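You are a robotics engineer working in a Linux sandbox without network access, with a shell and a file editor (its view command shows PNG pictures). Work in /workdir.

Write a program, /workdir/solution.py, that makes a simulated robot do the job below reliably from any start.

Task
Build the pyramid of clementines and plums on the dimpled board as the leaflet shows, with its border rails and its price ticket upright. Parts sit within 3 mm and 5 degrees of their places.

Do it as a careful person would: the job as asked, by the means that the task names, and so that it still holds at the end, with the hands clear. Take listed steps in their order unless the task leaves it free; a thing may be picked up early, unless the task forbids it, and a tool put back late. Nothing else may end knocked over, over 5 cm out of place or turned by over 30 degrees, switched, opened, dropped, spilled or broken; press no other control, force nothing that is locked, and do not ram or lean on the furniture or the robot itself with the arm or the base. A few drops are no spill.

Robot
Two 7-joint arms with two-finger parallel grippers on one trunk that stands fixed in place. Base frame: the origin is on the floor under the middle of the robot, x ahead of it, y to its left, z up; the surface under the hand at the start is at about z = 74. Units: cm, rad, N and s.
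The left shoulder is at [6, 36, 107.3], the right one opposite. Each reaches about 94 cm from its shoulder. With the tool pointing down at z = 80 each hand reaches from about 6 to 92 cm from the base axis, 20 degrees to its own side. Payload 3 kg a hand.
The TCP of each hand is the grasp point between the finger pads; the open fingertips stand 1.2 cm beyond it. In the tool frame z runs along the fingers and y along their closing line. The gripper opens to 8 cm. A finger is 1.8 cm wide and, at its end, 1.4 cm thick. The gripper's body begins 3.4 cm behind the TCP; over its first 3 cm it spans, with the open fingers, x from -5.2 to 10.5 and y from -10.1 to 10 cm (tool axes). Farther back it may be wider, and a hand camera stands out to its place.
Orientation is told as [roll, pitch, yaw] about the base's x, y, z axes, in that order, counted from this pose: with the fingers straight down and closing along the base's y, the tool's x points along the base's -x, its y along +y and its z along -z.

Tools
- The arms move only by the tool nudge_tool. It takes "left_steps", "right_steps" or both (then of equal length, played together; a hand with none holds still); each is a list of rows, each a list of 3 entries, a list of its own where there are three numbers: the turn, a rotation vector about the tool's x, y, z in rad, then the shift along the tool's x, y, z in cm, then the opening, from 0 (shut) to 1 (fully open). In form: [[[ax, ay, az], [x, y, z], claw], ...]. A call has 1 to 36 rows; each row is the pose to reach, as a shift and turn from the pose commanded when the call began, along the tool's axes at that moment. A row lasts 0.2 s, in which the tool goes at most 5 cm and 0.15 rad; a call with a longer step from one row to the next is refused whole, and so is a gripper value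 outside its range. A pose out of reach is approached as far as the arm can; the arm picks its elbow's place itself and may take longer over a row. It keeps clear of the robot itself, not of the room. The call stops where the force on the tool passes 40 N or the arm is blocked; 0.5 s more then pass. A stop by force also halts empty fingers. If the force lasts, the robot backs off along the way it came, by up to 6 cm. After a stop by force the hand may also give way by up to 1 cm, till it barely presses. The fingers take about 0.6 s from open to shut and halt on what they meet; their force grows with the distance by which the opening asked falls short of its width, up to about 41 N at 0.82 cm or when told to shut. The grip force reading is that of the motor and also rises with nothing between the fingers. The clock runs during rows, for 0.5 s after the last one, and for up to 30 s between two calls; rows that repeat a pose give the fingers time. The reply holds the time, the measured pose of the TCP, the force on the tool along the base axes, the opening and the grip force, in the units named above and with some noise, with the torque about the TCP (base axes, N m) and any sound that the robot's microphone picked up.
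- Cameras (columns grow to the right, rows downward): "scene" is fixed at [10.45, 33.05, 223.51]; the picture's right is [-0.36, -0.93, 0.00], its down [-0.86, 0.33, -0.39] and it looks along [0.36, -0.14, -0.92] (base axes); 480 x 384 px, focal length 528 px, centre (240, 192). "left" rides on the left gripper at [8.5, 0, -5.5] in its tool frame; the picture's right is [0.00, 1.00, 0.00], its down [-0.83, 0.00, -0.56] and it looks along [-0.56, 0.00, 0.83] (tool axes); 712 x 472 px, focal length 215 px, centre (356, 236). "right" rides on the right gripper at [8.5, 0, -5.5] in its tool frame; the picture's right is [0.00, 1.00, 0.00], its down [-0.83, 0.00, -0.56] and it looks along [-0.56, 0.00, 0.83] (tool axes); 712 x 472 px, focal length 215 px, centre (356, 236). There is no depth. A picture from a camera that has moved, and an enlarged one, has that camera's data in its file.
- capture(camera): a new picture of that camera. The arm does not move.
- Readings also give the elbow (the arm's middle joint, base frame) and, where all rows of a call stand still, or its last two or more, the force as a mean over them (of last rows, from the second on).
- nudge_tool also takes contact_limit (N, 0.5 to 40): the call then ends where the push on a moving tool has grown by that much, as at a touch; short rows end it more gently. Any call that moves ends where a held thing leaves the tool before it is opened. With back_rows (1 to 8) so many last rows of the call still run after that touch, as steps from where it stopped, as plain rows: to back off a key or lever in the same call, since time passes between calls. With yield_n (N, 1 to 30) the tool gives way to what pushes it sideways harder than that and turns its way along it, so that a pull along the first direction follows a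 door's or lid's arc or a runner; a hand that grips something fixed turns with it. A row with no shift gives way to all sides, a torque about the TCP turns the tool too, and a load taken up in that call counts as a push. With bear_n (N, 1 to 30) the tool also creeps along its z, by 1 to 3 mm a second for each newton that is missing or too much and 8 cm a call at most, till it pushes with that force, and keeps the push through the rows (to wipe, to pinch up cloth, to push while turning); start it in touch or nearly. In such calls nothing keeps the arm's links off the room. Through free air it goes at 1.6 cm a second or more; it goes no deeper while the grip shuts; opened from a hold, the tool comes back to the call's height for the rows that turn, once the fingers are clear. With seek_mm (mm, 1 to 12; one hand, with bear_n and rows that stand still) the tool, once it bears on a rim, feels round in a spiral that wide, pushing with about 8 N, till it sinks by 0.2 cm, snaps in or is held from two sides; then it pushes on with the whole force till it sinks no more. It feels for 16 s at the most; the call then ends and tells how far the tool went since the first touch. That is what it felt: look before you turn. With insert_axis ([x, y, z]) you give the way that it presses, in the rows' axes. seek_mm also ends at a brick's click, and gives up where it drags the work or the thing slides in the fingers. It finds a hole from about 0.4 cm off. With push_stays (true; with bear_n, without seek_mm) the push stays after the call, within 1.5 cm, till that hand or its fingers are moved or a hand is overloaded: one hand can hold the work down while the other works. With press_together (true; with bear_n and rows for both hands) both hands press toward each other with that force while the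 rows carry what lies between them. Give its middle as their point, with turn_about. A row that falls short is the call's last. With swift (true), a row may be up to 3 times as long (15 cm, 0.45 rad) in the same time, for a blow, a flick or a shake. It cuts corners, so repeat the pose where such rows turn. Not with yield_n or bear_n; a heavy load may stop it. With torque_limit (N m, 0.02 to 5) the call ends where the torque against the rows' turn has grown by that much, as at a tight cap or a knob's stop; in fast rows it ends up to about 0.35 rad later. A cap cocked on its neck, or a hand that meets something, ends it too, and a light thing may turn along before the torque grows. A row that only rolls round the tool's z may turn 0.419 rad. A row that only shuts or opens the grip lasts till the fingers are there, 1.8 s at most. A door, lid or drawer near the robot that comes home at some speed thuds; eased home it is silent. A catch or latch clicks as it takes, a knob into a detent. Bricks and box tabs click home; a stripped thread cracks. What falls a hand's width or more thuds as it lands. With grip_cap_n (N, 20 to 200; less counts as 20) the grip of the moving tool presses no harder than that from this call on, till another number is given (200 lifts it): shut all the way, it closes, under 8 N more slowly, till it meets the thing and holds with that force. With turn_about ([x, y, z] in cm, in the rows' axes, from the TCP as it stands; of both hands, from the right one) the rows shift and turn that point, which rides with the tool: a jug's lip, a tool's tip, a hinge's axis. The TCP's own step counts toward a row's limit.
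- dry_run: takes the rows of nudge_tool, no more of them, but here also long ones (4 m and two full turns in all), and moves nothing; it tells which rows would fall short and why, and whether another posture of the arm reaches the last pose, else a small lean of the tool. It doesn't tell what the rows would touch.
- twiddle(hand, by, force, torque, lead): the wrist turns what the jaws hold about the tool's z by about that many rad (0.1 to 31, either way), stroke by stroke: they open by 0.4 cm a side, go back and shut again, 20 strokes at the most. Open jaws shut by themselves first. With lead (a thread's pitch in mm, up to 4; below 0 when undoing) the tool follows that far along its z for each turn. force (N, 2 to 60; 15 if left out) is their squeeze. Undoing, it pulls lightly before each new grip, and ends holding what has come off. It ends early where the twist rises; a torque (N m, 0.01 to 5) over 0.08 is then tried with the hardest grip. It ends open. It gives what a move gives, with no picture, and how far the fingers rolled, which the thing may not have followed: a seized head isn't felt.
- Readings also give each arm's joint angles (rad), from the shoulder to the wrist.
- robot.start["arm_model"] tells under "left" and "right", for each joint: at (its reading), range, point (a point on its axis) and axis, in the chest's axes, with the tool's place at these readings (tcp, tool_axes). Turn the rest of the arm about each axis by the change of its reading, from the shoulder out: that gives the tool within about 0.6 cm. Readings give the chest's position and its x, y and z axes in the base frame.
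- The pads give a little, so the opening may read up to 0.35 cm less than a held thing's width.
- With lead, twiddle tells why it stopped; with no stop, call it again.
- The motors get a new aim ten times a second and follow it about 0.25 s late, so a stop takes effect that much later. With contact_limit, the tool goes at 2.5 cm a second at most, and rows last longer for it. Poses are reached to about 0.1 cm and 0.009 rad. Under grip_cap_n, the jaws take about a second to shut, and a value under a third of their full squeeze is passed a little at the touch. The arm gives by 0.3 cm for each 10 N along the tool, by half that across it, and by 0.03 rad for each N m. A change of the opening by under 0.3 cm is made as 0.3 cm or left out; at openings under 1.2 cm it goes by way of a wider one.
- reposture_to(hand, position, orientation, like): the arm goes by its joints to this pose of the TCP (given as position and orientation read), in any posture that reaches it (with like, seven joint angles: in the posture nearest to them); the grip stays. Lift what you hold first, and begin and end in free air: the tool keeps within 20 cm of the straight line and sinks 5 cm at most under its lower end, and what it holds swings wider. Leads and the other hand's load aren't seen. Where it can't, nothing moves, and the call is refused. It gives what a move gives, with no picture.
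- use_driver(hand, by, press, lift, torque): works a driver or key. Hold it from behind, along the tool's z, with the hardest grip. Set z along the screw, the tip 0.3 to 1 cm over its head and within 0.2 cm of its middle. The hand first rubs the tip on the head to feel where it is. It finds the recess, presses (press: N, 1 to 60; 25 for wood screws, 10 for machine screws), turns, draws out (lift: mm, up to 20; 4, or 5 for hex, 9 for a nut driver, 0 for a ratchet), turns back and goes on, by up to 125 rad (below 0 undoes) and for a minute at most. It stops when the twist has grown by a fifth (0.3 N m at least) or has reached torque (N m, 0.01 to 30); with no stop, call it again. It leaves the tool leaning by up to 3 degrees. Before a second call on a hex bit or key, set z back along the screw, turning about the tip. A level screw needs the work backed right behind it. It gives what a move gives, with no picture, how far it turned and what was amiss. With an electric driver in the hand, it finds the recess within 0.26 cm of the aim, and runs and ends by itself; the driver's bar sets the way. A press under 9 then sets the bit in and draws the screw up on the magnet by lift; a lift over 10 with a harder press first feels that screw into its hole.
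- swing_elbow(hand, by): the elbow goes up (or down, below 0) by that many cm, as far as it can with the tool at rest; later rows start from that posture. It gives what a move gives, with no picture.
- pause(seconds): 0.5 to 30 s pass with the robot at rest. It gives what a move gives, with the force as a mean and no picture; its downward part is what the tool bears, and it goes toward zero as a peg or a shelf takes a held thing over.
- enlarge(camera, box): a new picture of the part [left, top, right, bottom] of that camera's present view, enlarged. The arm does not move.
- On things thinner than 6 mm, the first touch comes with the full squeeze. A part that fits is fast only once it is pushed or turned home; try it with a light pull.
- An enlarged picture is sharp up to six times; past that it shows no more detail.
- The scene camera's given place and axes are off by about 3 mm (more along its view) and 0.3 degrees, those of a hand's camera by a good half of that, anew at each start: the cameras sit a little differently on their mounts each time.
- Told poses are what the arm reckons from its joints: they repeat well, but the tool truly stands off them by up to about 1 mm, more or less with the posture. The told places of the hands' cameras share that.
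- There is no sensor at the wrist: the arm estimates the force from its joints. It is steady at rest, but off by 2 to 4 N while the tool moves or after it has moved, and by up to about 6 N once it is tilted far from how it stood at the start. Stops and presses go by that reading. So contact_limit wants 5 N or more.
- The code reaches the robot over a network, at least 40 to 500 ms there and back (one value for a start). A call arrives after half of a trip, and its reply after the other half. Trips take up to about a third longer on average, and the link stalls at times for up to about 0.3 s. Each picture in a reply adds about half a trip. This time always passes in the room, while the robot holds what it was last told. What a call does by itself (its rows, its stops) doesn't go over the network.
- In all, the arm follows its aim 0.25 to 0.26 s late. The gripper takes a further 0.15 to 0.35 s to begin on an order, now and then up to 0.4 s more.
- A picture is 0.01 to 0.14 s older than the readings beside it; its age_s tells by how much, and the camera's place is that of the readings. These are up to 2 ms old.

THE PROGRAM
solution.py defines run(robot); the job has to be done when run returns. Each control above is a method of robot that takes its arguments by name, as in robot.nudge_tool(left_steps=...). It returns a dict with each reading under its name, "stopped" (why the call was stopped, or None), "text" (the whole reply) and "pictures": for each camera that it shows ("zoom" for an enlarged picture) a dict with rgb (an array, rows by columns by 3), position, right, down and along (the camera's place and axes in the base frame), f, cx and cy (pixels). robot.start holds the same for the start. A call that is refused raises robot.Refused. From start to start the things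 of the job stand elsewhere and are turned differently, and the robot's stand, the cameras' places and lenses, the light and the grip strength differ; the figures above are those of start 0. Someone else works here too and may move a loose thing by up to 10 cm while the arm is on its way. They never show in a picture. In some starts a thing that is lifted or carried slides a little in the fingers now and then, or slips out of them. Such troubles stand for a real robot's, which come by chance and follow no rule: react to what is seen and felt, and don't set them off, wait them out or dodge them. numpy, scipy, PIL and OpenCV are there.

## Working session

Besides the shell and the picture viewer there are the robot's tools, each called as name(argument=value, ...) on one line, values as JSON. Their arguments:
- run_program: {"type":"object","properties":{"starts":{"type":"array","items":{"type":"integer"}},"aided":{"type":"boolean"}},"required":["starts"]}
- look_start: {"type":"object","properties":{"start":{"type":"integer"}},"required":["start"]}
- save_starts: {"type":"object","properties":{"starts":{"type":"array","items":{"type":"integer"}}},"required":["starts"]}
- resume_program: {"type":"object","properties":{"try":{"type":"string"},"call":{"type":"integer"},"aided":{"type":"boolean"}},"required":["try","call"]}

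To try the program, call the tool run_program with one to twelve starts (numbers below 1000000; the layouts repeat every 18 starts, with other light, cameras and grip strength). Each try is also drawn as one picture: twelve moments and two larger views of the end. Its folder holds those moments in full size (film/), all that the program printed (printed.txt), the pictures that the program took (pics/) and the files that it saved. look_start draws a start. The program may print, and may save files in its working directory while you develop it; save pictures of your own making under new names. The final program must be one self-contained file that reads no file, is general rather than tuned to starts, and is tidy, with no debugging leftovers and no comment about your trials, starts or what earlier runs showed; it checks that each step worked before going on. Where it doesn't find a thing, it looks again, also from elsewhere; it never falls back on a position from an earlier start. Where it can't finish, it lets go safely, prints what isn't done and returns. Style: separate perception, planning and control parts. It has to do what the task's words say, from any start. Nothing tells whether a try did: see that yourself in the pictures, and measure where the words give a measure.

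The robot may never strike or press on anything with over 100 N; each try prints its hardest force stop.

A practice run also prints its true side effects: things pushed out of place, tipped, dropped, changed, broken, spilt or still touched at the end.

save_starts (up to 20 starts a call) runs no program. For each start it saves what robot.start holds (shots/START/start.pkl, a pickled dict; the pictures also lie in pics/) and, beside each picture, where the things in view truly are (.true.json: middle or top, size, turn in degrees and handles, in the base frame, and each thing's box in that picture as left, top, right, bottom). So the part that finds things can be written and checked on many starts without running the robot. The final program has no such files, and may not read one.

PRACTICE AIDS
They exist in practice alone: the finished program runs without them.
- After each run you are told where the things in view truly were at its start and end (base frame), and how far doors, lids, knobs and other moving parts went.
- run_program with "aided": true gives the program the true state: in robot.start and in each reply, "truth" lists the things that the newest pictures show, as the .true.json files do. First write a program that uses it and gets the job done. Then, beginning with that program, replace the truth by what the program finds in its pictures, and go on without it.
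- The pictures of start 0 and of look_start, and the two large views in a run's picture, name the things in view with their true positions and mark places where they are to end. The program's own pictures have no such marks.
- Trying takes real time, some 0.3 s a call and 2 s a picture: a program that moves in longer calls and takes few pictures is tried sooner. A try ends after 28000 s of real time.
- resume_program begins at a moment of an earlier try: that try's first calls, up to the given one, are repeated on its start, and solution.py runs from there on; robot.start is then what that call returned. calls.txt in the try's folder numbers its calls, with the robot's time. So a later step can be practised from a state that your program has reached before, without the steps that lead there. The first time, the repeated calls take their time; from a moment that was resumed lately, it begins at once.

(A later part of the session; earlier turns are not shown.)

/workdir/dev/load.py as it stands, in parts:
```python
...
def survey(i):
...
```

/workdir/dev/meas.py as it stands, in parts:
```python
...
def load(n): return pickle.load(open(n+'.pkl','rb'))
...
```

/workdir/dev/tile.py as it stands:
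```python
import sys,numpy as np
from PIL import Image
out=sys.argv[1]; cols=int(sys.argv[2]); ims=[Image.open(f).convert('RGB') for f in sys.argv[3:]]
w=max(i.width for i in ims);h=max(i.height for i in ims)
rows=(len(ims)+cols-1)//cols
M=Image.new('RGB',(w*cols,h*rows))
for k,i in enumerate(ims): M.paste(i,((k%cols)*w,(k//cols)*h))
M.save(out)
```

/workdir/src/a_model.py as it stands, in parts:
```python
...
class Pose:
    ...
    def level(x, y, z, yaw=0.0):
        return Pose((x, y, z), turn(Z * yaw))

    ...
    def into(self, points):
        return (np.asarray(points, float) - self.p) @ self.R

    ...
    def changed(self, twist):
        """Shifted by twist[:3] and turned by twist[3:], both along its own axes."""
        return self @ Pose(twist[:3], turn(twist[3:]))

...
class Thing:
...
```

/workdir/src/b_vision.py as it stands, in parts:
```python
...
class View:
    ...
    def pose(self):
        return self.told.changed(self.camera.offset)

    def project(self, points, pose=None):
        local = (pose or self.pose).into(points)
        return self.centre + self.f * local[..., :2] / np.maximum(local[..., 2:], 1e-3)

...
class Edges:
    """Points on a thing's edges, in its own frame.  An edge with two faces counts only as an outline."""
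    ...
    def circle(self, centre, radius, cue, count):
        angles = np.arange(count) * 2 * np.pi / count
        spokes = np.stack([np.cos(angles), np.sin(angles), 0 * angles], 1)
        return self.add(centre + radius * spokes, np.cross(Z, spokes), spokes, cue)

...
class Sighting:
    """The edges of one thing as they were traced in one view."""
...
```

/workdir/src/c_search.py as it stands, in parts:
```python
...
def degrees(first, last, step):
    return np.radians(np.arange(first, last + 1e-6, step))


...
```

```bash
cd /workdir && cat dev/load.py dev/t1.py dev/lib0.py solution.py; nproc; free -g
```

```text
import pickle,glob,numpy as np
np.set_printoptions(precision=2,suppress=True,linewidth=200)
src=''.join(open(f).read() for f in sorted(glob.glob('/workdir/src/*.py')))
exec(compile(src,'solution','exec'),globals())
from PIL import Image
def survey(i):
    D=pickle.load(open(glob.glob(f'/workdir/runs/*_start{i}/survey.pkl')[0],'rb'))
    cams={'L':Camera(),'R':Camera()}
    V={k:View(D[k],cams[k[0]],8.0) for k in D}
    for k in V: V[k].rgb=D[k]['rgb']
    T={(t['name'],tuple(t['centre'])):t for k in D for t in D[k]['truth']}
    import json
    for c in ['scene','left','right']:
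        for t in json.load(open(f'/workdir/shots/{i}/pics/000_{c}.true.json'))['things']: T[(t['name'],tuple(t['centre']))]=t
    return V,cams,list(T.values())
def draw(view,things,scale=2,box=None,reach=0.2):
    im=cv2.resize(view.rgb,None,fx=scale,fy=scale,interpolation=cv2.INTER_CUBIC)
    for t in things:
        s=Sighting(t,view,[q for o in things if o is not t for q in o.solids],reach)
        if not s.count: continue
        px=view.project(t.pose.out(s.points));m=s.misses(t.pose)
        for p,w,e in zip(px,s.weights,m):
            c=(0,255,0) if w>.5 and abs(e)<.9 else (255,0,0)
            q=np.round((p+.5)*scale-.5).astype(int); im[q[1]:q[1]+1+(scale>1),q[0]:q[0]+1+(scale>1)]=c
    return im[::-1,::-1]
import sys,time; sys.path.insert(0,'dev')
from load import *
for i in map(int,sys.argv[1:]):
    V,cams,T=survey(i); t0=time.time()
    table=find_table([V['L0'],V['R0']]); 
    wide=[V[k] for k in ('L0','R0','L1','R1')]
    leaf=find_leaflet(wide,table)
    board=find_board(wide,table,[leaf])
    print(i,'table',table.pose.p,round(np.degrees(table.pose.yaw),2),'leaf',leaf and (leaf.pose.p,round(np.degrees(leaf.pose.yaw),2)),round(time.time()-t0,1))
    for h in 'RL':
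        calibrate(cams[h],board,[V[h+k] for k in '234'],[leaf])
        b=[t for t in T if 'board' in t['name']][0]
        print('  ',h,cams[h].offset[:3],np.degrees(cams[h].offset[3:]),'board err',board.pose.out([0,-1.3,0])-b['centre']+[0,0,2.7],round(np.degrees(board.pose.yaw),2),b['yaw'])
    O=[leaf,board]
    O+=find_fruits('clementine',10,wide,table,O);O+=find_fruits('plum',4,wide,table,O)
    for k in RAILS: O+=find_rails(k,2,wide,table,O)
    tk=find_ticket(wide,table,O); O+=list(tk or [])
    print('   n',[sum(o.kind==k for o in O) for k in FRUITS+RAILS+('ticket',)],round(time.time()-t0,1))
    for k,n in [('clementine','clementine'),('plum','plum'),('green rail','green'),('white rail','white'),('ticket','ticket')]:
        e=[]
        for t in T:
            if n in t['name']:
                c=[o.pose.p+(0 if k in FRUITS else Z*1.4)-t['centre'] for o in O if o.kind==k]
                if c: e.append(min(c,key=norm))
        if e: print('    ',k,'mean',np.mean(e,0),'max',np.abs(e).max(0))
    pickle.dump([(o.kind,o.pose.p,o.pose.R) for o in O+[table]],open(f'view/layout{i}.pkl','wb'))
    Image.fromarray(np.vstack([draw(V[k],O+[table])[110:] for k in ('L1','R1')])).save(f'view/det{i}.png')
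import numpy as np, cv2, pickle
from scipy.spatial.transform import Rotation as Rot
from PIL import Image
R0=np.diag([-1.,1,-1])
def rot(yaw=0,pitch=0,roll=0): return Rot.from_euler('xyz',[roll,pitch,yaw]).as_matrix()@R0
class A:
    def __init__(s,robot,hand):
        s.r=robot;s.h=hand;s.last=robot.start
        s.p=np.array(robot.start[hand+'_position'],float)
        o=robot.start[hand+'_orientation']; s.R=rot(o[2],o[1],o[0]); s.g=1.0
    def go(s,p,R=None,g=None,step=4.0,**kw):
        p=np.array(p,float);R=s.R if R is None else R; g=s.g if g is None else g
        d=s.R.T@(p-s.p); rv=Rot.from_matrix(s.R.T@R).as_rotvec()
        n=int(max(1,np.ceil(np.linalg.norm(d)/step),np.ceil(np.linalg.norm(rv)/0.14)))
        rows=[[(rv*k/n).tolist(),(d*k/n).tolist(),g] for k in range(1,n+1)]
        r=s.r.nudge_tool(**{s.h+'_steps':rows},**kw)
        s.p=p;s.R=R;s.g=g;s.last=r
        print(s.h,'to',p.round(2),'at',r[s.h+'_position'],r[s.h+'_orientation'],'F',r[s.h+'_contact_force'],'gap',r[s.h+'_finger_gap'],r[s.h+'_finger_force'],r['stopped'],[l for l in r['text'].split('\n') if 'reach' in l or 'sound' in l or 'stop' in l])
        if r['stopped'] or 'out of reach' in r['text']:
            s.p=np.array(r[s.h+'_position'],float);o=r[s.h+'_orientation']; s.R=rot(o[2],o[1],o[0])
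        return r
def proj(c,P):
    d=np.array(P,float)-c['position']
    return np.array([c['cx']+c['f']*(d@c['right'])/(d@c['along']),c['cy']+c['f']*(d@c['down'])/(d@c['along'])]).T
def save(name,pic,flip=True):
    im=pic['rgb']
    Image.fromarray(im[::-1,::-1] if flip else im).save(name+'.png')
    pickle.dump(pic,open(name+'.pkl','wb'))

def zoom(robot,cam,name,u,v,w):
    u=712-u;v=472-v;h=w*472/712
    u=np.clip(u,w/2,712-w/2);v=np.clip(v,h/2,472-h/2)
    z=robot.enlarge(camera=cam,box=[int(u-w/2),int(v-h/2),int(u+w/2),int(v+h/2)]); save(name,z['pictures']['zoom'])
def zp(robot,cam,name,P,w):
    c=robot.capture(camera=cam)['pictures'][cam]; save(name+'_full',c)
    u,v=proj(c,P); zoom(robot,cam,name,712-u,472-v,w)
import numpy as np, cv2, pickle
from scipy.spatial.transform import Rotation as Rot
from PIL import Image
R0=np.diag([-1.,1,-1])
def rot(yaw=0,pitch=0,roll=0): return Rot.from_euler('xyz',[roll,pitch,yaw]).as_matrix()@R0
class A:
    def __init__(s,robot,hand):
        s.r=robot;s.h=hand;s.last=robot.start
        s.p=np.array(robot.start[hand+'_position'],float)
        o=robot.start[hand+'_orientation']; s.R=rot(o[2],o[1],o[0]); s.g=1.0
    def go(s,p,R=None,g=None,step=4.0,**kw):
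        p=np.array(p,float);R=s.R if R is None else R; g=s.g if g is None else g
        d=s.R.T@(p-s.p); rv=Rot.from_matrix(s.R.T@R).as_rotvec()
        n=int(max(1,np.ceil(np.linalg.norm(d)/step),np.ceil(np.linalg.norm(rv)/0.14)))
        rows=[[(rv*k/n).tolist(),(d*k/n).tolist(),g] for k in range(1,n+1)]
        r=s.r.nudge_tool(**{s.h+'_steps':rows},**kw)
        s.p=p;s.R=R;s.g=g;s.last=r
        if r['stopped'] or 'out of reach' in r['text']: print(s.h,'to',p.round(2),'at',r[s.h+'_position'],r[s.h+'_orientation'],'F',r[s.h+'_contact_force'],'gap',r[s.h+'_finger_gap'],r[s.h+'_finger_force'],r['stopped'],[l for l in r['text'].split('\n') if 'reach' in l or 'sound' in l or 'stop' in l])
        if r['stopped'] or 'out of reach' in r['text']:
            s.p=np.array(r[s.h+'_position'],float);o=r[s.h+'_orientation']; s.R=rot(o[2],o[1],o[0])
        return r
def proj(c,P):
    d=np.array(P,float)-c['position']
    return np.array([c['cx']+c['f']*(d@c['right'])/(d@c['along']),c['cy']+c['f']*(d@c['down'])/(d@c['along'])]).T
def save(name,pic,flip=True):
    im=pic['rgb']
    Image.fromarray(im[::-1,::-1] if flip else im).save(name+'.png')
    pickle.dump(pic,open(name+'.pkl','wb'))

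def zoom(robot,cam,name,u,v,w):
    u=712-u;v=472-v;h=w*472/712
    u=np.clip(u,w/2,712-w/2);v=np.clip(v,h/2,472-h/2)
    z=robot.enlarge(camera=cam,box=[int(u-w/2),int(v-h/2),int(u+w/2),int(v+h/2)]); save(name,z['pictures']['zoom'])
def zp(robot,cam,name,P,w):
    c=robot.capture(camera=cam)['pictures'][cam]; save(name+'_full',c)
    u,v=proj(c,P); zoom(robot,cam,name,712-u,472-v,w)
def run(robot):
    L=A(robot,'left');R=A(robot,'right')
    D={}
    def shot(a,name):
        r=robot.capture(camera=a.h); c=r['pictures'][a.h]
        c['truth']=r.get('truth'); c['reading']={k:v for k,v in r.items() if k not in('pictures','truth')}; c['hand']=a.h
        D[name]=c
    b=[t for t in robot.start['truth'] if 'board' in t['name']][0]
    bx,by=b['centre'][:2]
    def go(a,p,Rm): a.go(p,Rm,step=2.5)
    go(L,[38,28,112],rot()); go(R,[38,-28,112],rot())
    shot(L,'L0');shot(R,'R0')
    go(L,[bx+3,by+36,108],rot(0,0.25)); shot(L,'L1')
    go(R,[bx+3,by-32,108],rot(0,0.25)); shot(R,'R1')
    go(R,[bx-2,by-6,96],rot(0,0.2)); shot(R,'R2')
    go(R,[bx-2,by-3,94],rot(np.pi/2,0)); shot(R,'R3')
    go(R,[bx-2,by-3,94],rot(0,0));
    go(R,[bx-2,by-3,94],rot(-np.pi/3,0)); shot(R,'R4')
    go(R,[bx+3,by-26,94],rot(0,0)); shot(R,'R5')
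    go(R,[40,-35,108],rot())
    go(L,[bx-2,by+6,96],rot(0,0.2)); shot(L,'L2')
    go(L,[bx-2,by+3,94],rot(-np.pi/2,0)); shot(L,'L3')
    go(L,[bx-2,by+3,94],rot(0,0));
    go(L,[bx-2,by+3,94],rot(np.pi/3,0)); shot(L,'L4')
    go(L,[bx+7,by+34,95],rot(0,0)); shot(L,'L5')
    pickle.dump(D,open('survey.pkl','wb'))
2
               total        used        free      shared  buff/cache   available
Mem:               3           0           3           0           0           3
Swap:              0           0           0
```

View /workdir/view/det0.png

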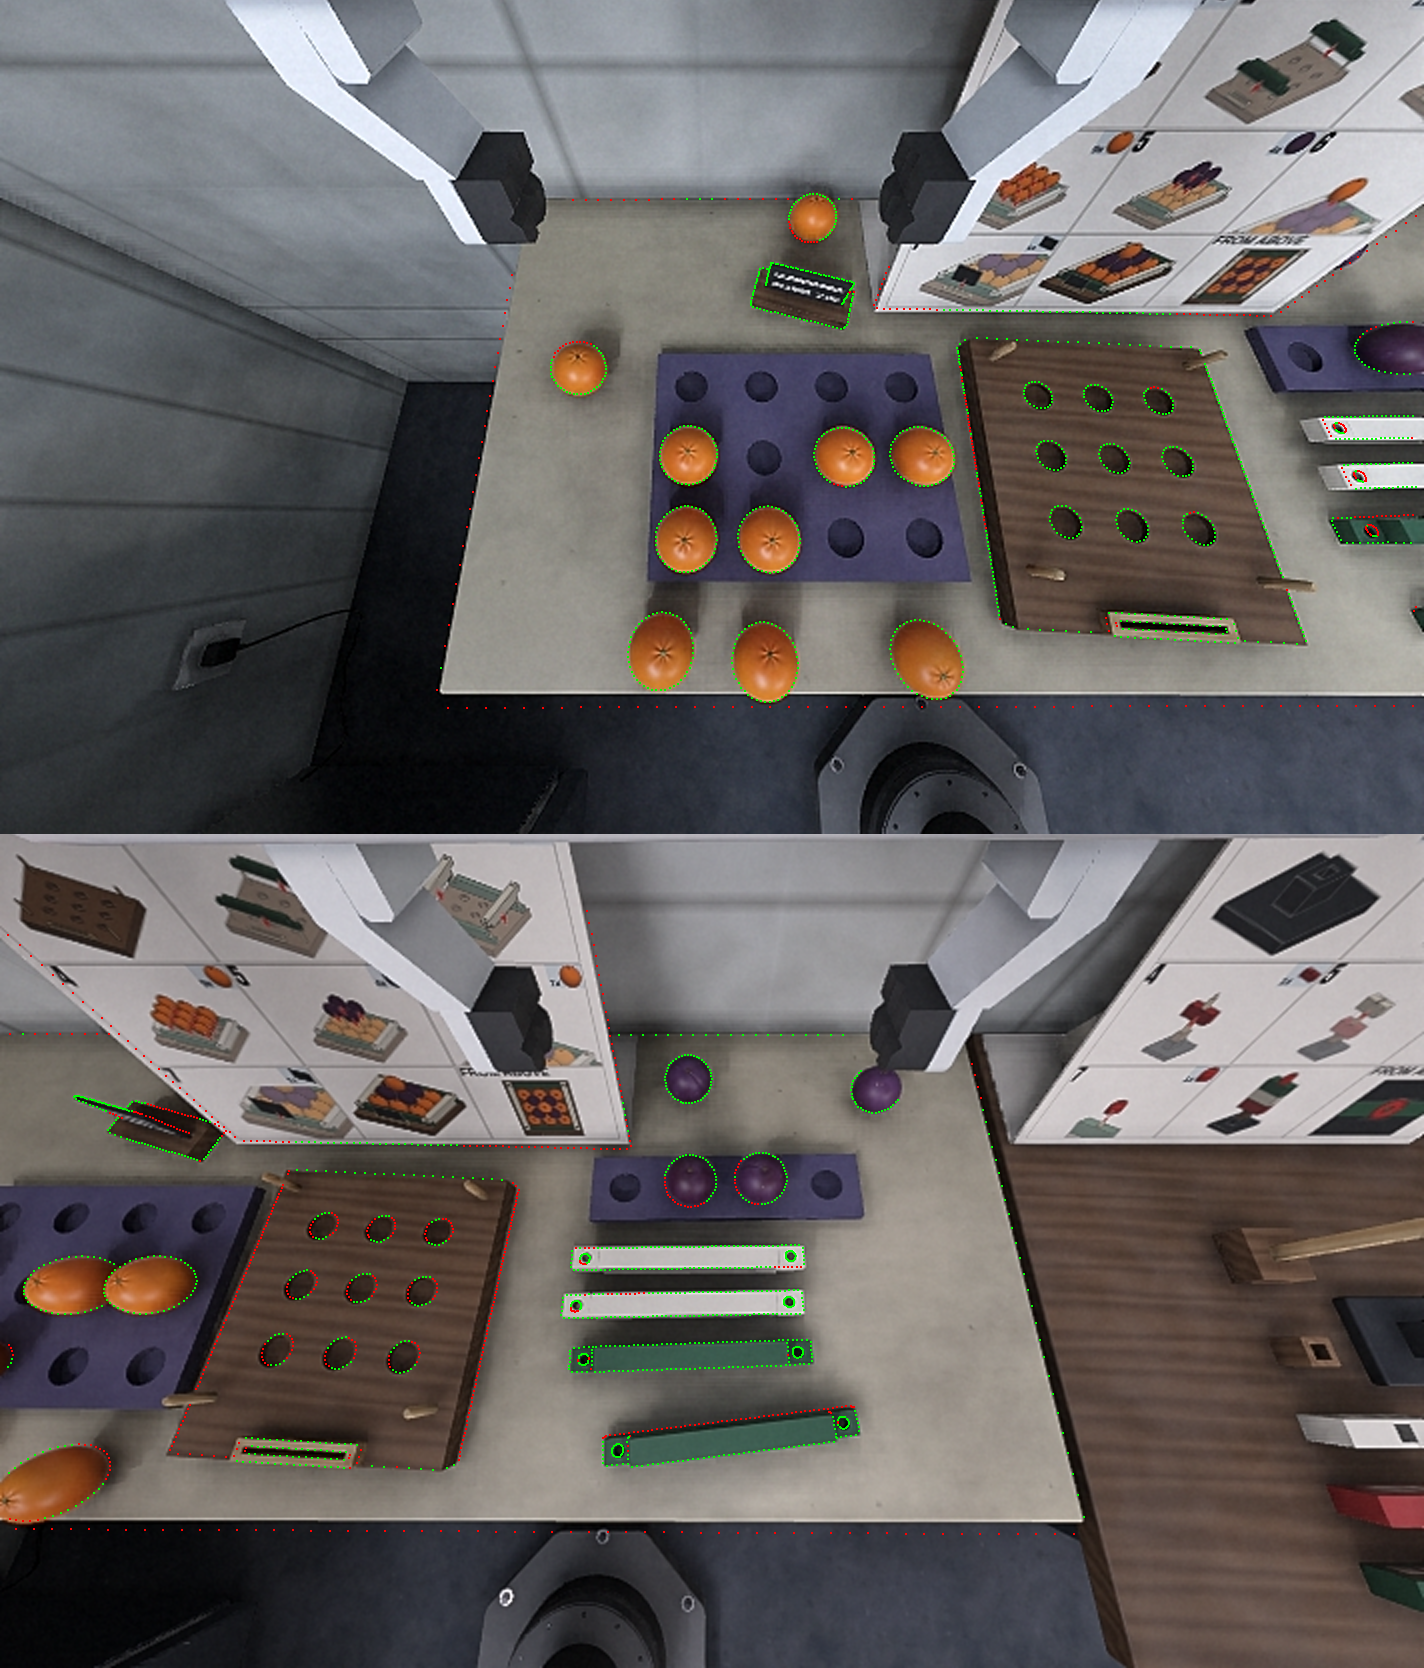

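View /workdir/start0/pics/000_scene.png

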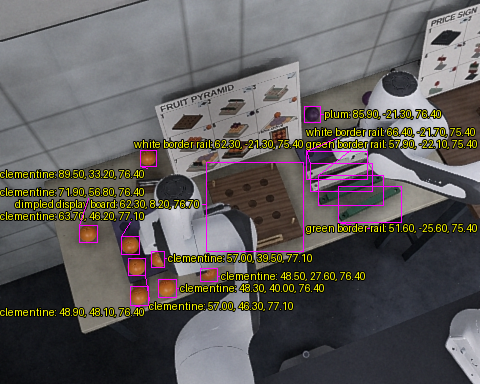

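```bash
cd /workdir && cat shots/0/pics/000_scene.true.json | head -c 3000; ls runs/008_start0 runs/008_start0/*
```

```text
{"time_s": 0.0, "things": [{"name": "dimpled display board", "centre": [62.3, 8.2, 76.7], "size": [22.4, 25.0, 5.5], "yaw": -93.0, "tilt": 0, "foot_top_z": [74.0, 79.5], "box": [206, 162, 303, 251]}, {"name": "green border rail", "centre": [51.6, -25.6, 75.4], "size": [21.2, 2.0, 2.8], "yaw": -84.0, "tilt": 0, "foot_top_z": [74.0, 76.8], "box": [338, 186, 401, 222]}, {"name": "green border rail", "centre": [57.9, -22.1, 75.4], "size": [21.2, 2.0, 2.8], "yaw": -88.0, "tilt": 0, "foot_top_z": [74.0, 76.8], "box": [318, 175, 383, 205]}, {"name": "white border rail", "centre": [62.3, -21.3, 75.4], "size": [21.2, 2.0, 2.8], "yaw": -89.0, "tilt": 0, "foot_top_z": [74.0, 76.8], "box": [310, 163, 372, 191]}, {"name": "white border rail", "centre": [66.4, -21.7, 75.4], "size": [21.2, 2.0, 2.8], "yaw": -90.0, "tilt": 0, "foot_top_z": [74.0, 76.8], "box": [306, 151, 367, 179]}, {"name": "clementine", "centre": [57.0, 46.3, 77.1], "size": [5.0, 5.0, 5.0], "yaw": -161.0, "tilt": 1, "foot_top_z": [74.6, 79.7], "box": [128, 258, 145, 275]}, {"name": "clementine", "centre": [57.0, 39.5, 77.1], "size": [5.0, 5.0, 5.0], "yaw": -160.0, "tilt": 1, "foot_top_z": [74.6, 79.7], "box": [151, 251, 164, 267]}, {"name": "clementine", "centre": [48.3, 40.0, 76.4], "size": [5.0, 5.0, 5.0], "yaw": 46.0, "tilt": 24, "foot_top_z": [72.7, 80.2], "box": [158, 279, 176, 297]}, {"name": "clementine", "centre": [48.5, 27.6, 76.4], "size": [5.0, 5.0, 5.0], "yaw": -134.0, "tilt": 13, "foot_top_z": [73.1, 79.7], "box": [200, 268, 217, 281]}, {"name": "clementine", "centre": [63.7, 46.2, 77.1], "size": [5.0, 5.0, 5.0], "yaw": -71.0, "tilt": 1, "foot_top_z": [74.6, 79.7], "box": [121, 236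, 139, 254]}, {"name": "clementine", "centre": [48.9, 48.1, 76.4], "size": [5.0, 5.0, 5.0], "yaw": 1.0, "tilt": 13, "foot_top_z": [73.1, 79.7], "box": [130, 286, 148, 305]}, {"name": "clementine", "centre": [63.7, 32.6, 77.1], "size": [5.0, 5.0, 5.0], "yaw": 57.0, "tilt": 2, "foot_top_z": [74.5, 79.7]}, {"name": "clementine", "centre": [63.8, 25.8, 77.1], "size": [5.0, 5.0, 5.0], "yaw": -74.0, "tilt": 1, "foot_top_z": [74.5, 79.7]}, {"name": "clementine", "centre": [71.9, 56.8, 76.4], "size": [5.0, 5.0, 5.0], "yaw": -7.0, "tilt": 13, "foot_top_z": [73.1, 79.7], "box": [79, 225, 97, 242]}, {"name": "clementine", "centre": [89.5, 33.2, 76.4], "size": [5.0, 5.0, 5.0], "yaw": 53.0, "tilt": 13, "foot_top_z": [73.1, 79.7], "box": [140, 150, 156, 166]}, {"name": "plum", "centre": [85.9, -21.3, 76.4], "size": [5.0, 5.0, 5.0], "yaw": -134.0, "tilt": 13, "foot_top_z": [73.1, 79.7], "box": [304, 106, 320, 122]}]}runs/008_start0/calls.txt
runs/008_start0/film.png
runs/008_start0/printed.txt
runs/008_start0/solution.py
runs/008_start0/survey.pkl

runs/008_start0:
calls.txt
film
film.png
pics
printed.txt
solution.py
survey.pkl

runs/008_start0/film:
00_0s.png
01_7s.png
02_7s.png
03_13s.png
04_19s.png
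05_19s.png
06_28s.png
07_28s.png
08_34s.png
09_39s.png
10_39s.png
11_43s.png

runs/008_start0/pics:
000_left.json
000_left.png
000_right.json
000_right.png
000_scene.json
000_scene.png
003_left.json
003_left.png
004_right.json
004_right.png
007_left.json
007_left.png
009_right.json
009_right.png
012_right.json
012_right.png
014_right.json
014_right.png
018_right.json
018_right.png
020_right.json
020_right.png
024_left.json
024_left.png
027_left.json
027_left.png
031_left.json
031_left.png
033_left.json
033_left.png
```

```bash
cd /workdir && cat > dev/ba.py <<'EOF'
import sys,time; sys.path.insert(0,'dev')
from load import *
# dimple centres as point features
obs=[]
for i in range(9):
    V,cams,T=survey(i)
    b=[t for t in T if 'board' in t['name']][0]
    P=Pose.level(b['centre'][0],b['centre'][1],74,np.radians(b['yaw']))@Pose((0,1.3,0))
    for k in V:
        if k[1] not in '1234': continue
        v=V[k]; board=Thing('board',P)
        sup,n=fit(board,[v],[],freedom=(1,1,1,.02,.02,.1))
        for j,(x,y) in enumerate(DIMPLES):
            EDGES['d']=Edges().circle(np.array([0,0,BOARD_TOP]),DIMPLE_R,DARK_INSIDE,48); SOLIDS['d']=[]
            d=Thing('d',board.pose@Pose((x,y,0)))
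            s=Sighting(d,v,[],0.25)
            if s.count<48 or s.weights.mean()<0.8: continue
            def res(q):
                pts=s.points*[q[2],q[2],1]+[q[0],q[1],0]
                return ((v.project(d.pose.out(pts))-s.pixels)*s.normals).sum(-1)*s.weights
            r=least_squares(res,[0,0,1],loss='soft_l1',f_scale=.3)
            c=d.pose.out([r.x[0],r.x[1],BOARD_TOP])
            obs.append(dict(i=i,k=k,j=j,px=v.project(c),r=r.x[2]*DIMPLE_R,rms=np.sqrt((r.fun**2).mean()),told=(v.told.p,v.told.R),f=v.f,c=v.centre,P=(P.p,P.R)))
    print(i,len(obs),V['L2'].f,V['R2'].f,np.mean([o['r'] for o in obs if o['i']==i]),np.mean([o['rms'] for o in obs if o['i']==i]))
pickle.dump(obs,open('view/obs.pkl','wb'))
EOF
python3 dev/ba.py
cat > dev/ba2.py <<'EOF'
import sys,time; sys.path.insert(0,'dev')
from load import *
np.set_printoptions(precision=3)
obs=pickle.load(open('view/obs.pkl','rb'))
views=sorted({(o['i'],o['k']) for o in obs})
G={v:[o for o in obs if (o['i'],o['k'])==v] for v in views}
def unpack(x): return x[:6],x[6:6+27].reshape(9,3),x[33:33+108].reshape(9,2,6),x[141:].reshape(-1,6)
def res(x,pr=False):
    g,B,C,E=unpack(x); out=[]
    for n,(i,k) in enumerate(views):
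        O=G[i,k];o=O[0]
        P=Pose(*o['P'])@Pose.level(B[i,0],B[i,1],0,B[i,2])
        pts=np.array([[*(DIMPLES[q['j']]/5.6*g[1]),g[0]] for q in O])
        cam=Pose(*o['told']).changed(C[i,'LR'.index(k[0])]+E[n])
        l=cam.into(P.out(pts)); u=l[:,:2]/l[:,2:]
        px=o['c']+g[4:6]+o['f']*g[2]*u*(1+g[3]*(u*u).sum(1,keepdims=True))
        e=(px-np.array([q['px'] for q in O])); out.append(e.ravel()/0.1)
    rms=np.sqrt((np.concatenate(out)**2).mean())*.1
    if pr: print('rms px',rms)
    out+=[(B/[.04,.04,.006]).ravel(),(C/([.15]*3+[.003]*3)).ravel(),(E/([.03]*3+[.0005]*3)).ravel()]
    return np.concatenate(out)
x=np.zeros(141+6*len(views)); x[:3]=2.2,5.6,1
r=least_squares(res,x,x_scale='jac',loss='soft_l1',f_scale=2,max_nfev=15)
g,B,C,E=unpack(r.x);res(r.x,True);print(g);print(B);print(np.concatenate([C[...,:3],np.degrees(C[...,3:])],-1).reshape(18,6));print(E.std(0))
EOF
time python3 dev/ba2.py
```

```text
0 72 214.6 214.6 1.2832650609083354 0.12621611561628374
1 144 214.6 214.6 1.2724112267000078 0.12905798874894825
2 216 214.6 214.6 1.2679061408713301 0.1588637321091076
3 288 214.6 214.6 1.268757660115716 0.12267800825654145
4 360 214.6 214.6 1.2668626559424185 0.13739596909114507
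5 432 214.6 214.6 1.2731066283187706 0.14416099179788844
6 504 214.6 214.6 1.2804185891511046 0.12962559840984986
7 576 214.6 214.6 1.2789555899890257 0.15099813597126854
8 648 214.6 214.6 1.2728556406000795 0.11985286863484612
rms px 0.08813934390470157
[ 2.178  5.593  1.    -0.    -0.023 -0.027]
[[ 0.026 -0.028  0.008]
 [-0.035 -0.006  0.003]
 [ 0.016 -0.002  0.003]
 [-0.023  0.014 -0.005]
 [-0.034 -0.001  0.001]
 [-0.016  0.027 -0.005]
 [-0.016 -0.024  0.001]
 [ 0.014 -0.024  0.006]
 [ 0.015  0.    -0.004]]
[[ 0.016  0.053  0.236 -0.131  0.066 -0.229]
 [ 0.014 -0.076 -0.191  0.09   0.036  0.128]
 [ 0.041 -0.001 -0.395 -0.011  0.01  -0.046]
 [ 0.021  0.038 -0.07  -0.063 -0.036  0.187]
 [-0.    -0.01   0.145  0.054  0.045 -0.099]
 [-0.138 -0.078  0.092  0.119 -0.118  0.1  ]
 [ 0.036  0.033 -0.094 -0.029  0.051 -0.03 ]
 [-0.059 -0.053 -0.189  0.111 -0.017 -0.168]
 [-0.041  0.041 -0.03  -0.063 -0.122 -0.04 ]
 [-0.004  0.033  0.046 -0.1   -0.032  0.162]
 [-0.018  0.018 -0.251  0.019 -0.082 -0.181]
 [ 0.022 -0.015  0.288  0.004 -0.046 -0.172]
 [ 0.076  0.034 -0.281 -0.049  0.041  0.219]
 [-0.018  0.045 -0.005 -0.11  -0.027  0.201]
 [ 0.092 -0.01   0.032  0.031  0.11  -0.07 ]
 [ 0.1    0.022  0.305 -0.027  0.034  0.139]
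 [ 0.039 -0.    -0.105  0.022  0.031 -0.161]
 [-0.026 -0.095  0.193 -0.704 -0.088  0.114]]
[0.062 0.061 0.055 0.    0.    0.   ]
real	0m28.007s
user	0m31.006s
sys	0m0.158s
```

```bash
cd /workdir && python3 -c "
import pickle,numpy as np
s=pickle.load(open('shots/0/start.pkl','rb'))
print([k for k in s])
for h in ('left','right'):
    m=s['arm_model'][h]
    print(h,type(m))
    for k,v in m.items(): print(' ',k,v)
"; python3 dev/tile.py view/a.png 3 runs/008_start0/film/03*.png runs/008_start0/film/05*.png runs/008_start0/film/07*.png runs/008_start0/film/08*.png runs/008_start0/film/10*.png runs/008_start0/film/11*.png; cat runs/008_start0/calls.txt | head -20
python3 - <<'EOF'
import json
for i in range(18):
    T={}
    for c in ['scene','left','right']:
        for t in json.load(open(f'/workdir/shots/{i}/pics/000_{c}.true.json'))['things']: T[(t['name'],tuple(t['centre']))]=t
    T=list(T.values())
    b=[t for t in T if 'board' in t['name']][0]
    f=[t['centre'] for t in T if t['name']=='clementine']; p=[t['centre'] for t in T if t['name']=='plum']
    print(i,'board',b['centre'][:2],b['yaw'],'clem x',min(q[0] for q in f),max(q[0] for q in f),'y',min(q[1] for q in f),max(q[1] for q in f),'plums',[q[:2] for q in p])
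EOF
```

```text
['stopped', 'text', 't', 'left_position', 'left_orientation', 'left_contact_force', 'left_moment', 'left_finger_gap', 'left_finger_force', 'left_joint angles', 'left_elbow', 'right_position', 'right_orientation', 'right_contact_force', 'right_moment', 'right_finger_gap', 'right_finger_force', 'right_joint angles', 'right_elbow', 'chest position', 'chest axes', 'pictures', 'arm_model']
left <class 'dict'>
  at [0.09687, -0.35901, 0.0295, 2.40297, 0.01082, 1.09764, 0.11676]
  range [[-2.86234, 2.86234], [-1.72788, 1.72788], [-2.86234, 2.86234], [0.10472, 3.03687], [-2.86234, 2.86234], [-0.57596, 3.12414], [-3.64774, 2.07694]]
  point [[6.0, 36.0, 0.0], [6.0, 36.0, 0.0], [-5.05, 37.07, 29.59], [2.61, 36.09, 32.48], [40.27, 31.48, 22.32], [40.27, 31.48, 22.32], [49.01, 30.44, 11.62]]
  axis [[0.0, 0.0, -1.0], [0.0967, 0.9953, 0.0], [0.3497, -0.034, -0.9363], [0.1241, 0.9922, 0.0104], [-0.8837, 0.1058, 0.4559], [0.1193, 0.9929, 0.0007], [0.0002, -0.0008, 1.0]]
  slides [False, False, False, False, False, False, False]
  tcp [49.0, 30.45, 1.62]
  tool_axes [[-1.0, 0.0028, 0.0002], [0.0028, 1.0, 0.0008], [-0.0002, 0.0008, -1.0]]
right <class 'dict'>
  at [0.23108, -0.06493, 0.10175, 2.13401, 0.00785, 1.07181, 0.32865]
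  range [[-2.86234, 2.86234], [-1.72788, 1.72788], [-2.86234, 2.86234], [0.10472, 3.03687], [-2.86234, 2.86234], [-0.57596, 3.12414], [-3.64774, 2.07694]]
  point [[6.0, -36.0, 0.0], [6.0, -36.0, 0.0], [4.0, -36.47, 31.53], [11.79, -33.78, 32.07], [47.42, -21.55, 20.95], [47.42, -21.55, 20.95], [55.75, -18.71, 10.25]]
  axis [[0.0, 0.0, 1.0], [-0.229, 0.9734, 0.0], [-0.0632, -0.0149, 0.9979], [-0.3264, 0.9452, -0.0066], [0.8312, 0.2837, -0.4782], [-0.3229, 0.9464, 0.0003], [0.0002, 0.0003, -1.0]]
  slides [False, False, False, False, False, False, False]
  tcp [55.75, -18.7, 0.25]
  tool_axes [[-1.0, -0.0001, -0.0002], [-0.0001, 1.0, 0.0003], [0.0002, 0.0003, -1.0]]
1 1.6 s nudge_tool
2 3.9 s nudge_tool
3 4.0 s capture
4 4.0 s capture
5 7.2 s nudge_tool
6 7.3 s capture
7 10.3 s nudge_tool
8 10.3 s capture
9 13.3 s nudge_tool
10 13.4 s capture
11 16.3 s nudge_tool
12 16.4 s capture
13 19.4 s nudge_tool
14 21.5 s nudge_tool
15 21.6 s capture
16 24.2 s nudge_tool
17 24.2 s capture
18 27.6 s nudge_tool
19 31.1 s nudge_tool
20 31.1 s capture
0 board [62.3, 8.2] -93.0 clem x 48.3 89.5 y 25.8 56.8 plums [[85.9, -21.3]]
1 board [60.8, 14.2] 1.0 clem x 48.5 86.2 y 34.1 69.4 plums [[76.3, -8.0]]
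2 board [53.3, 8.1] -92.0 clem x 39.5 79.4 y 28.2 64.3 plums [[65.3, -9.8]]
3 board [62.0, 5.3] 87.0 clem x 47.9 86.9 y 25.8 57.1 plums [[85.3, -38.0]]
4 board [61.7, 8.1] -97.0 clem x 46.9 88.6 y 25.8 57.8 plums [[87.5, -21.3]]
5 board [69.5, -8.2] -91.0 clem x 54.0 92.8 y 16.9 48.7 plums [[79.1, -25.5]]
6 board [52.1, 9.5] -75.0 clem x 38.7 76.2 y 30.8 62.1 plums [[65.3, -9.8]]
7 board [47.0, -2.5] -95.0 clem x 32.3 74.0 y 19.1 51.0 plums [[60.3, -19.8]]
8 board [56.6, -5.2] 93.0 clem x 41.8 83.0 y 10.6 47.3 plums [[68.5, -23.9]]
9 board [53.6, 8.0] -94.0 clem x 39.0 78.9 y 25.9 62.6 plums [[65.3, -9.9]]
10 board [53.1, 8.0] -90.0 clem x 38.0 77.5 y 25.8 59.5 plums [[65.3, -14.8]]
11 board [54.4, 2.1] -93.0 clem x 37.4 77.0 y 19.8 53.0 plums [[65.0, -22.6]]
12 board [51.6, 10.5] -92.0 clem x 39.4 77.5 y 30.1 63.2 plums [[58.7, -12.3]]
13 board [50.3, 12.2] -86.0 clem x 37.6 78.4 y 28.5 63.2 plums [[73.1, -35.2]]
14 board [48.2, 8.6] 88.0 clem x 40.7 78.5 y 22.2 62.6 plums [[46.8, -37.3]]
15 board [47.4, 9.4] 93.0 clem x 31.1 73.0 y 28.7 64.5 plums [[59.8, -9.6]]
16 board [59.5, 1.0] -90.0 clem x 42.6 82.5 y 17.8 53.3 plums [[74.9, -47.6]]
17 board [39.1, 0.8] -178.0 clem x 27.6 66.5 y 24.1 53.6 plums [[55.1, -20.9]]
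```

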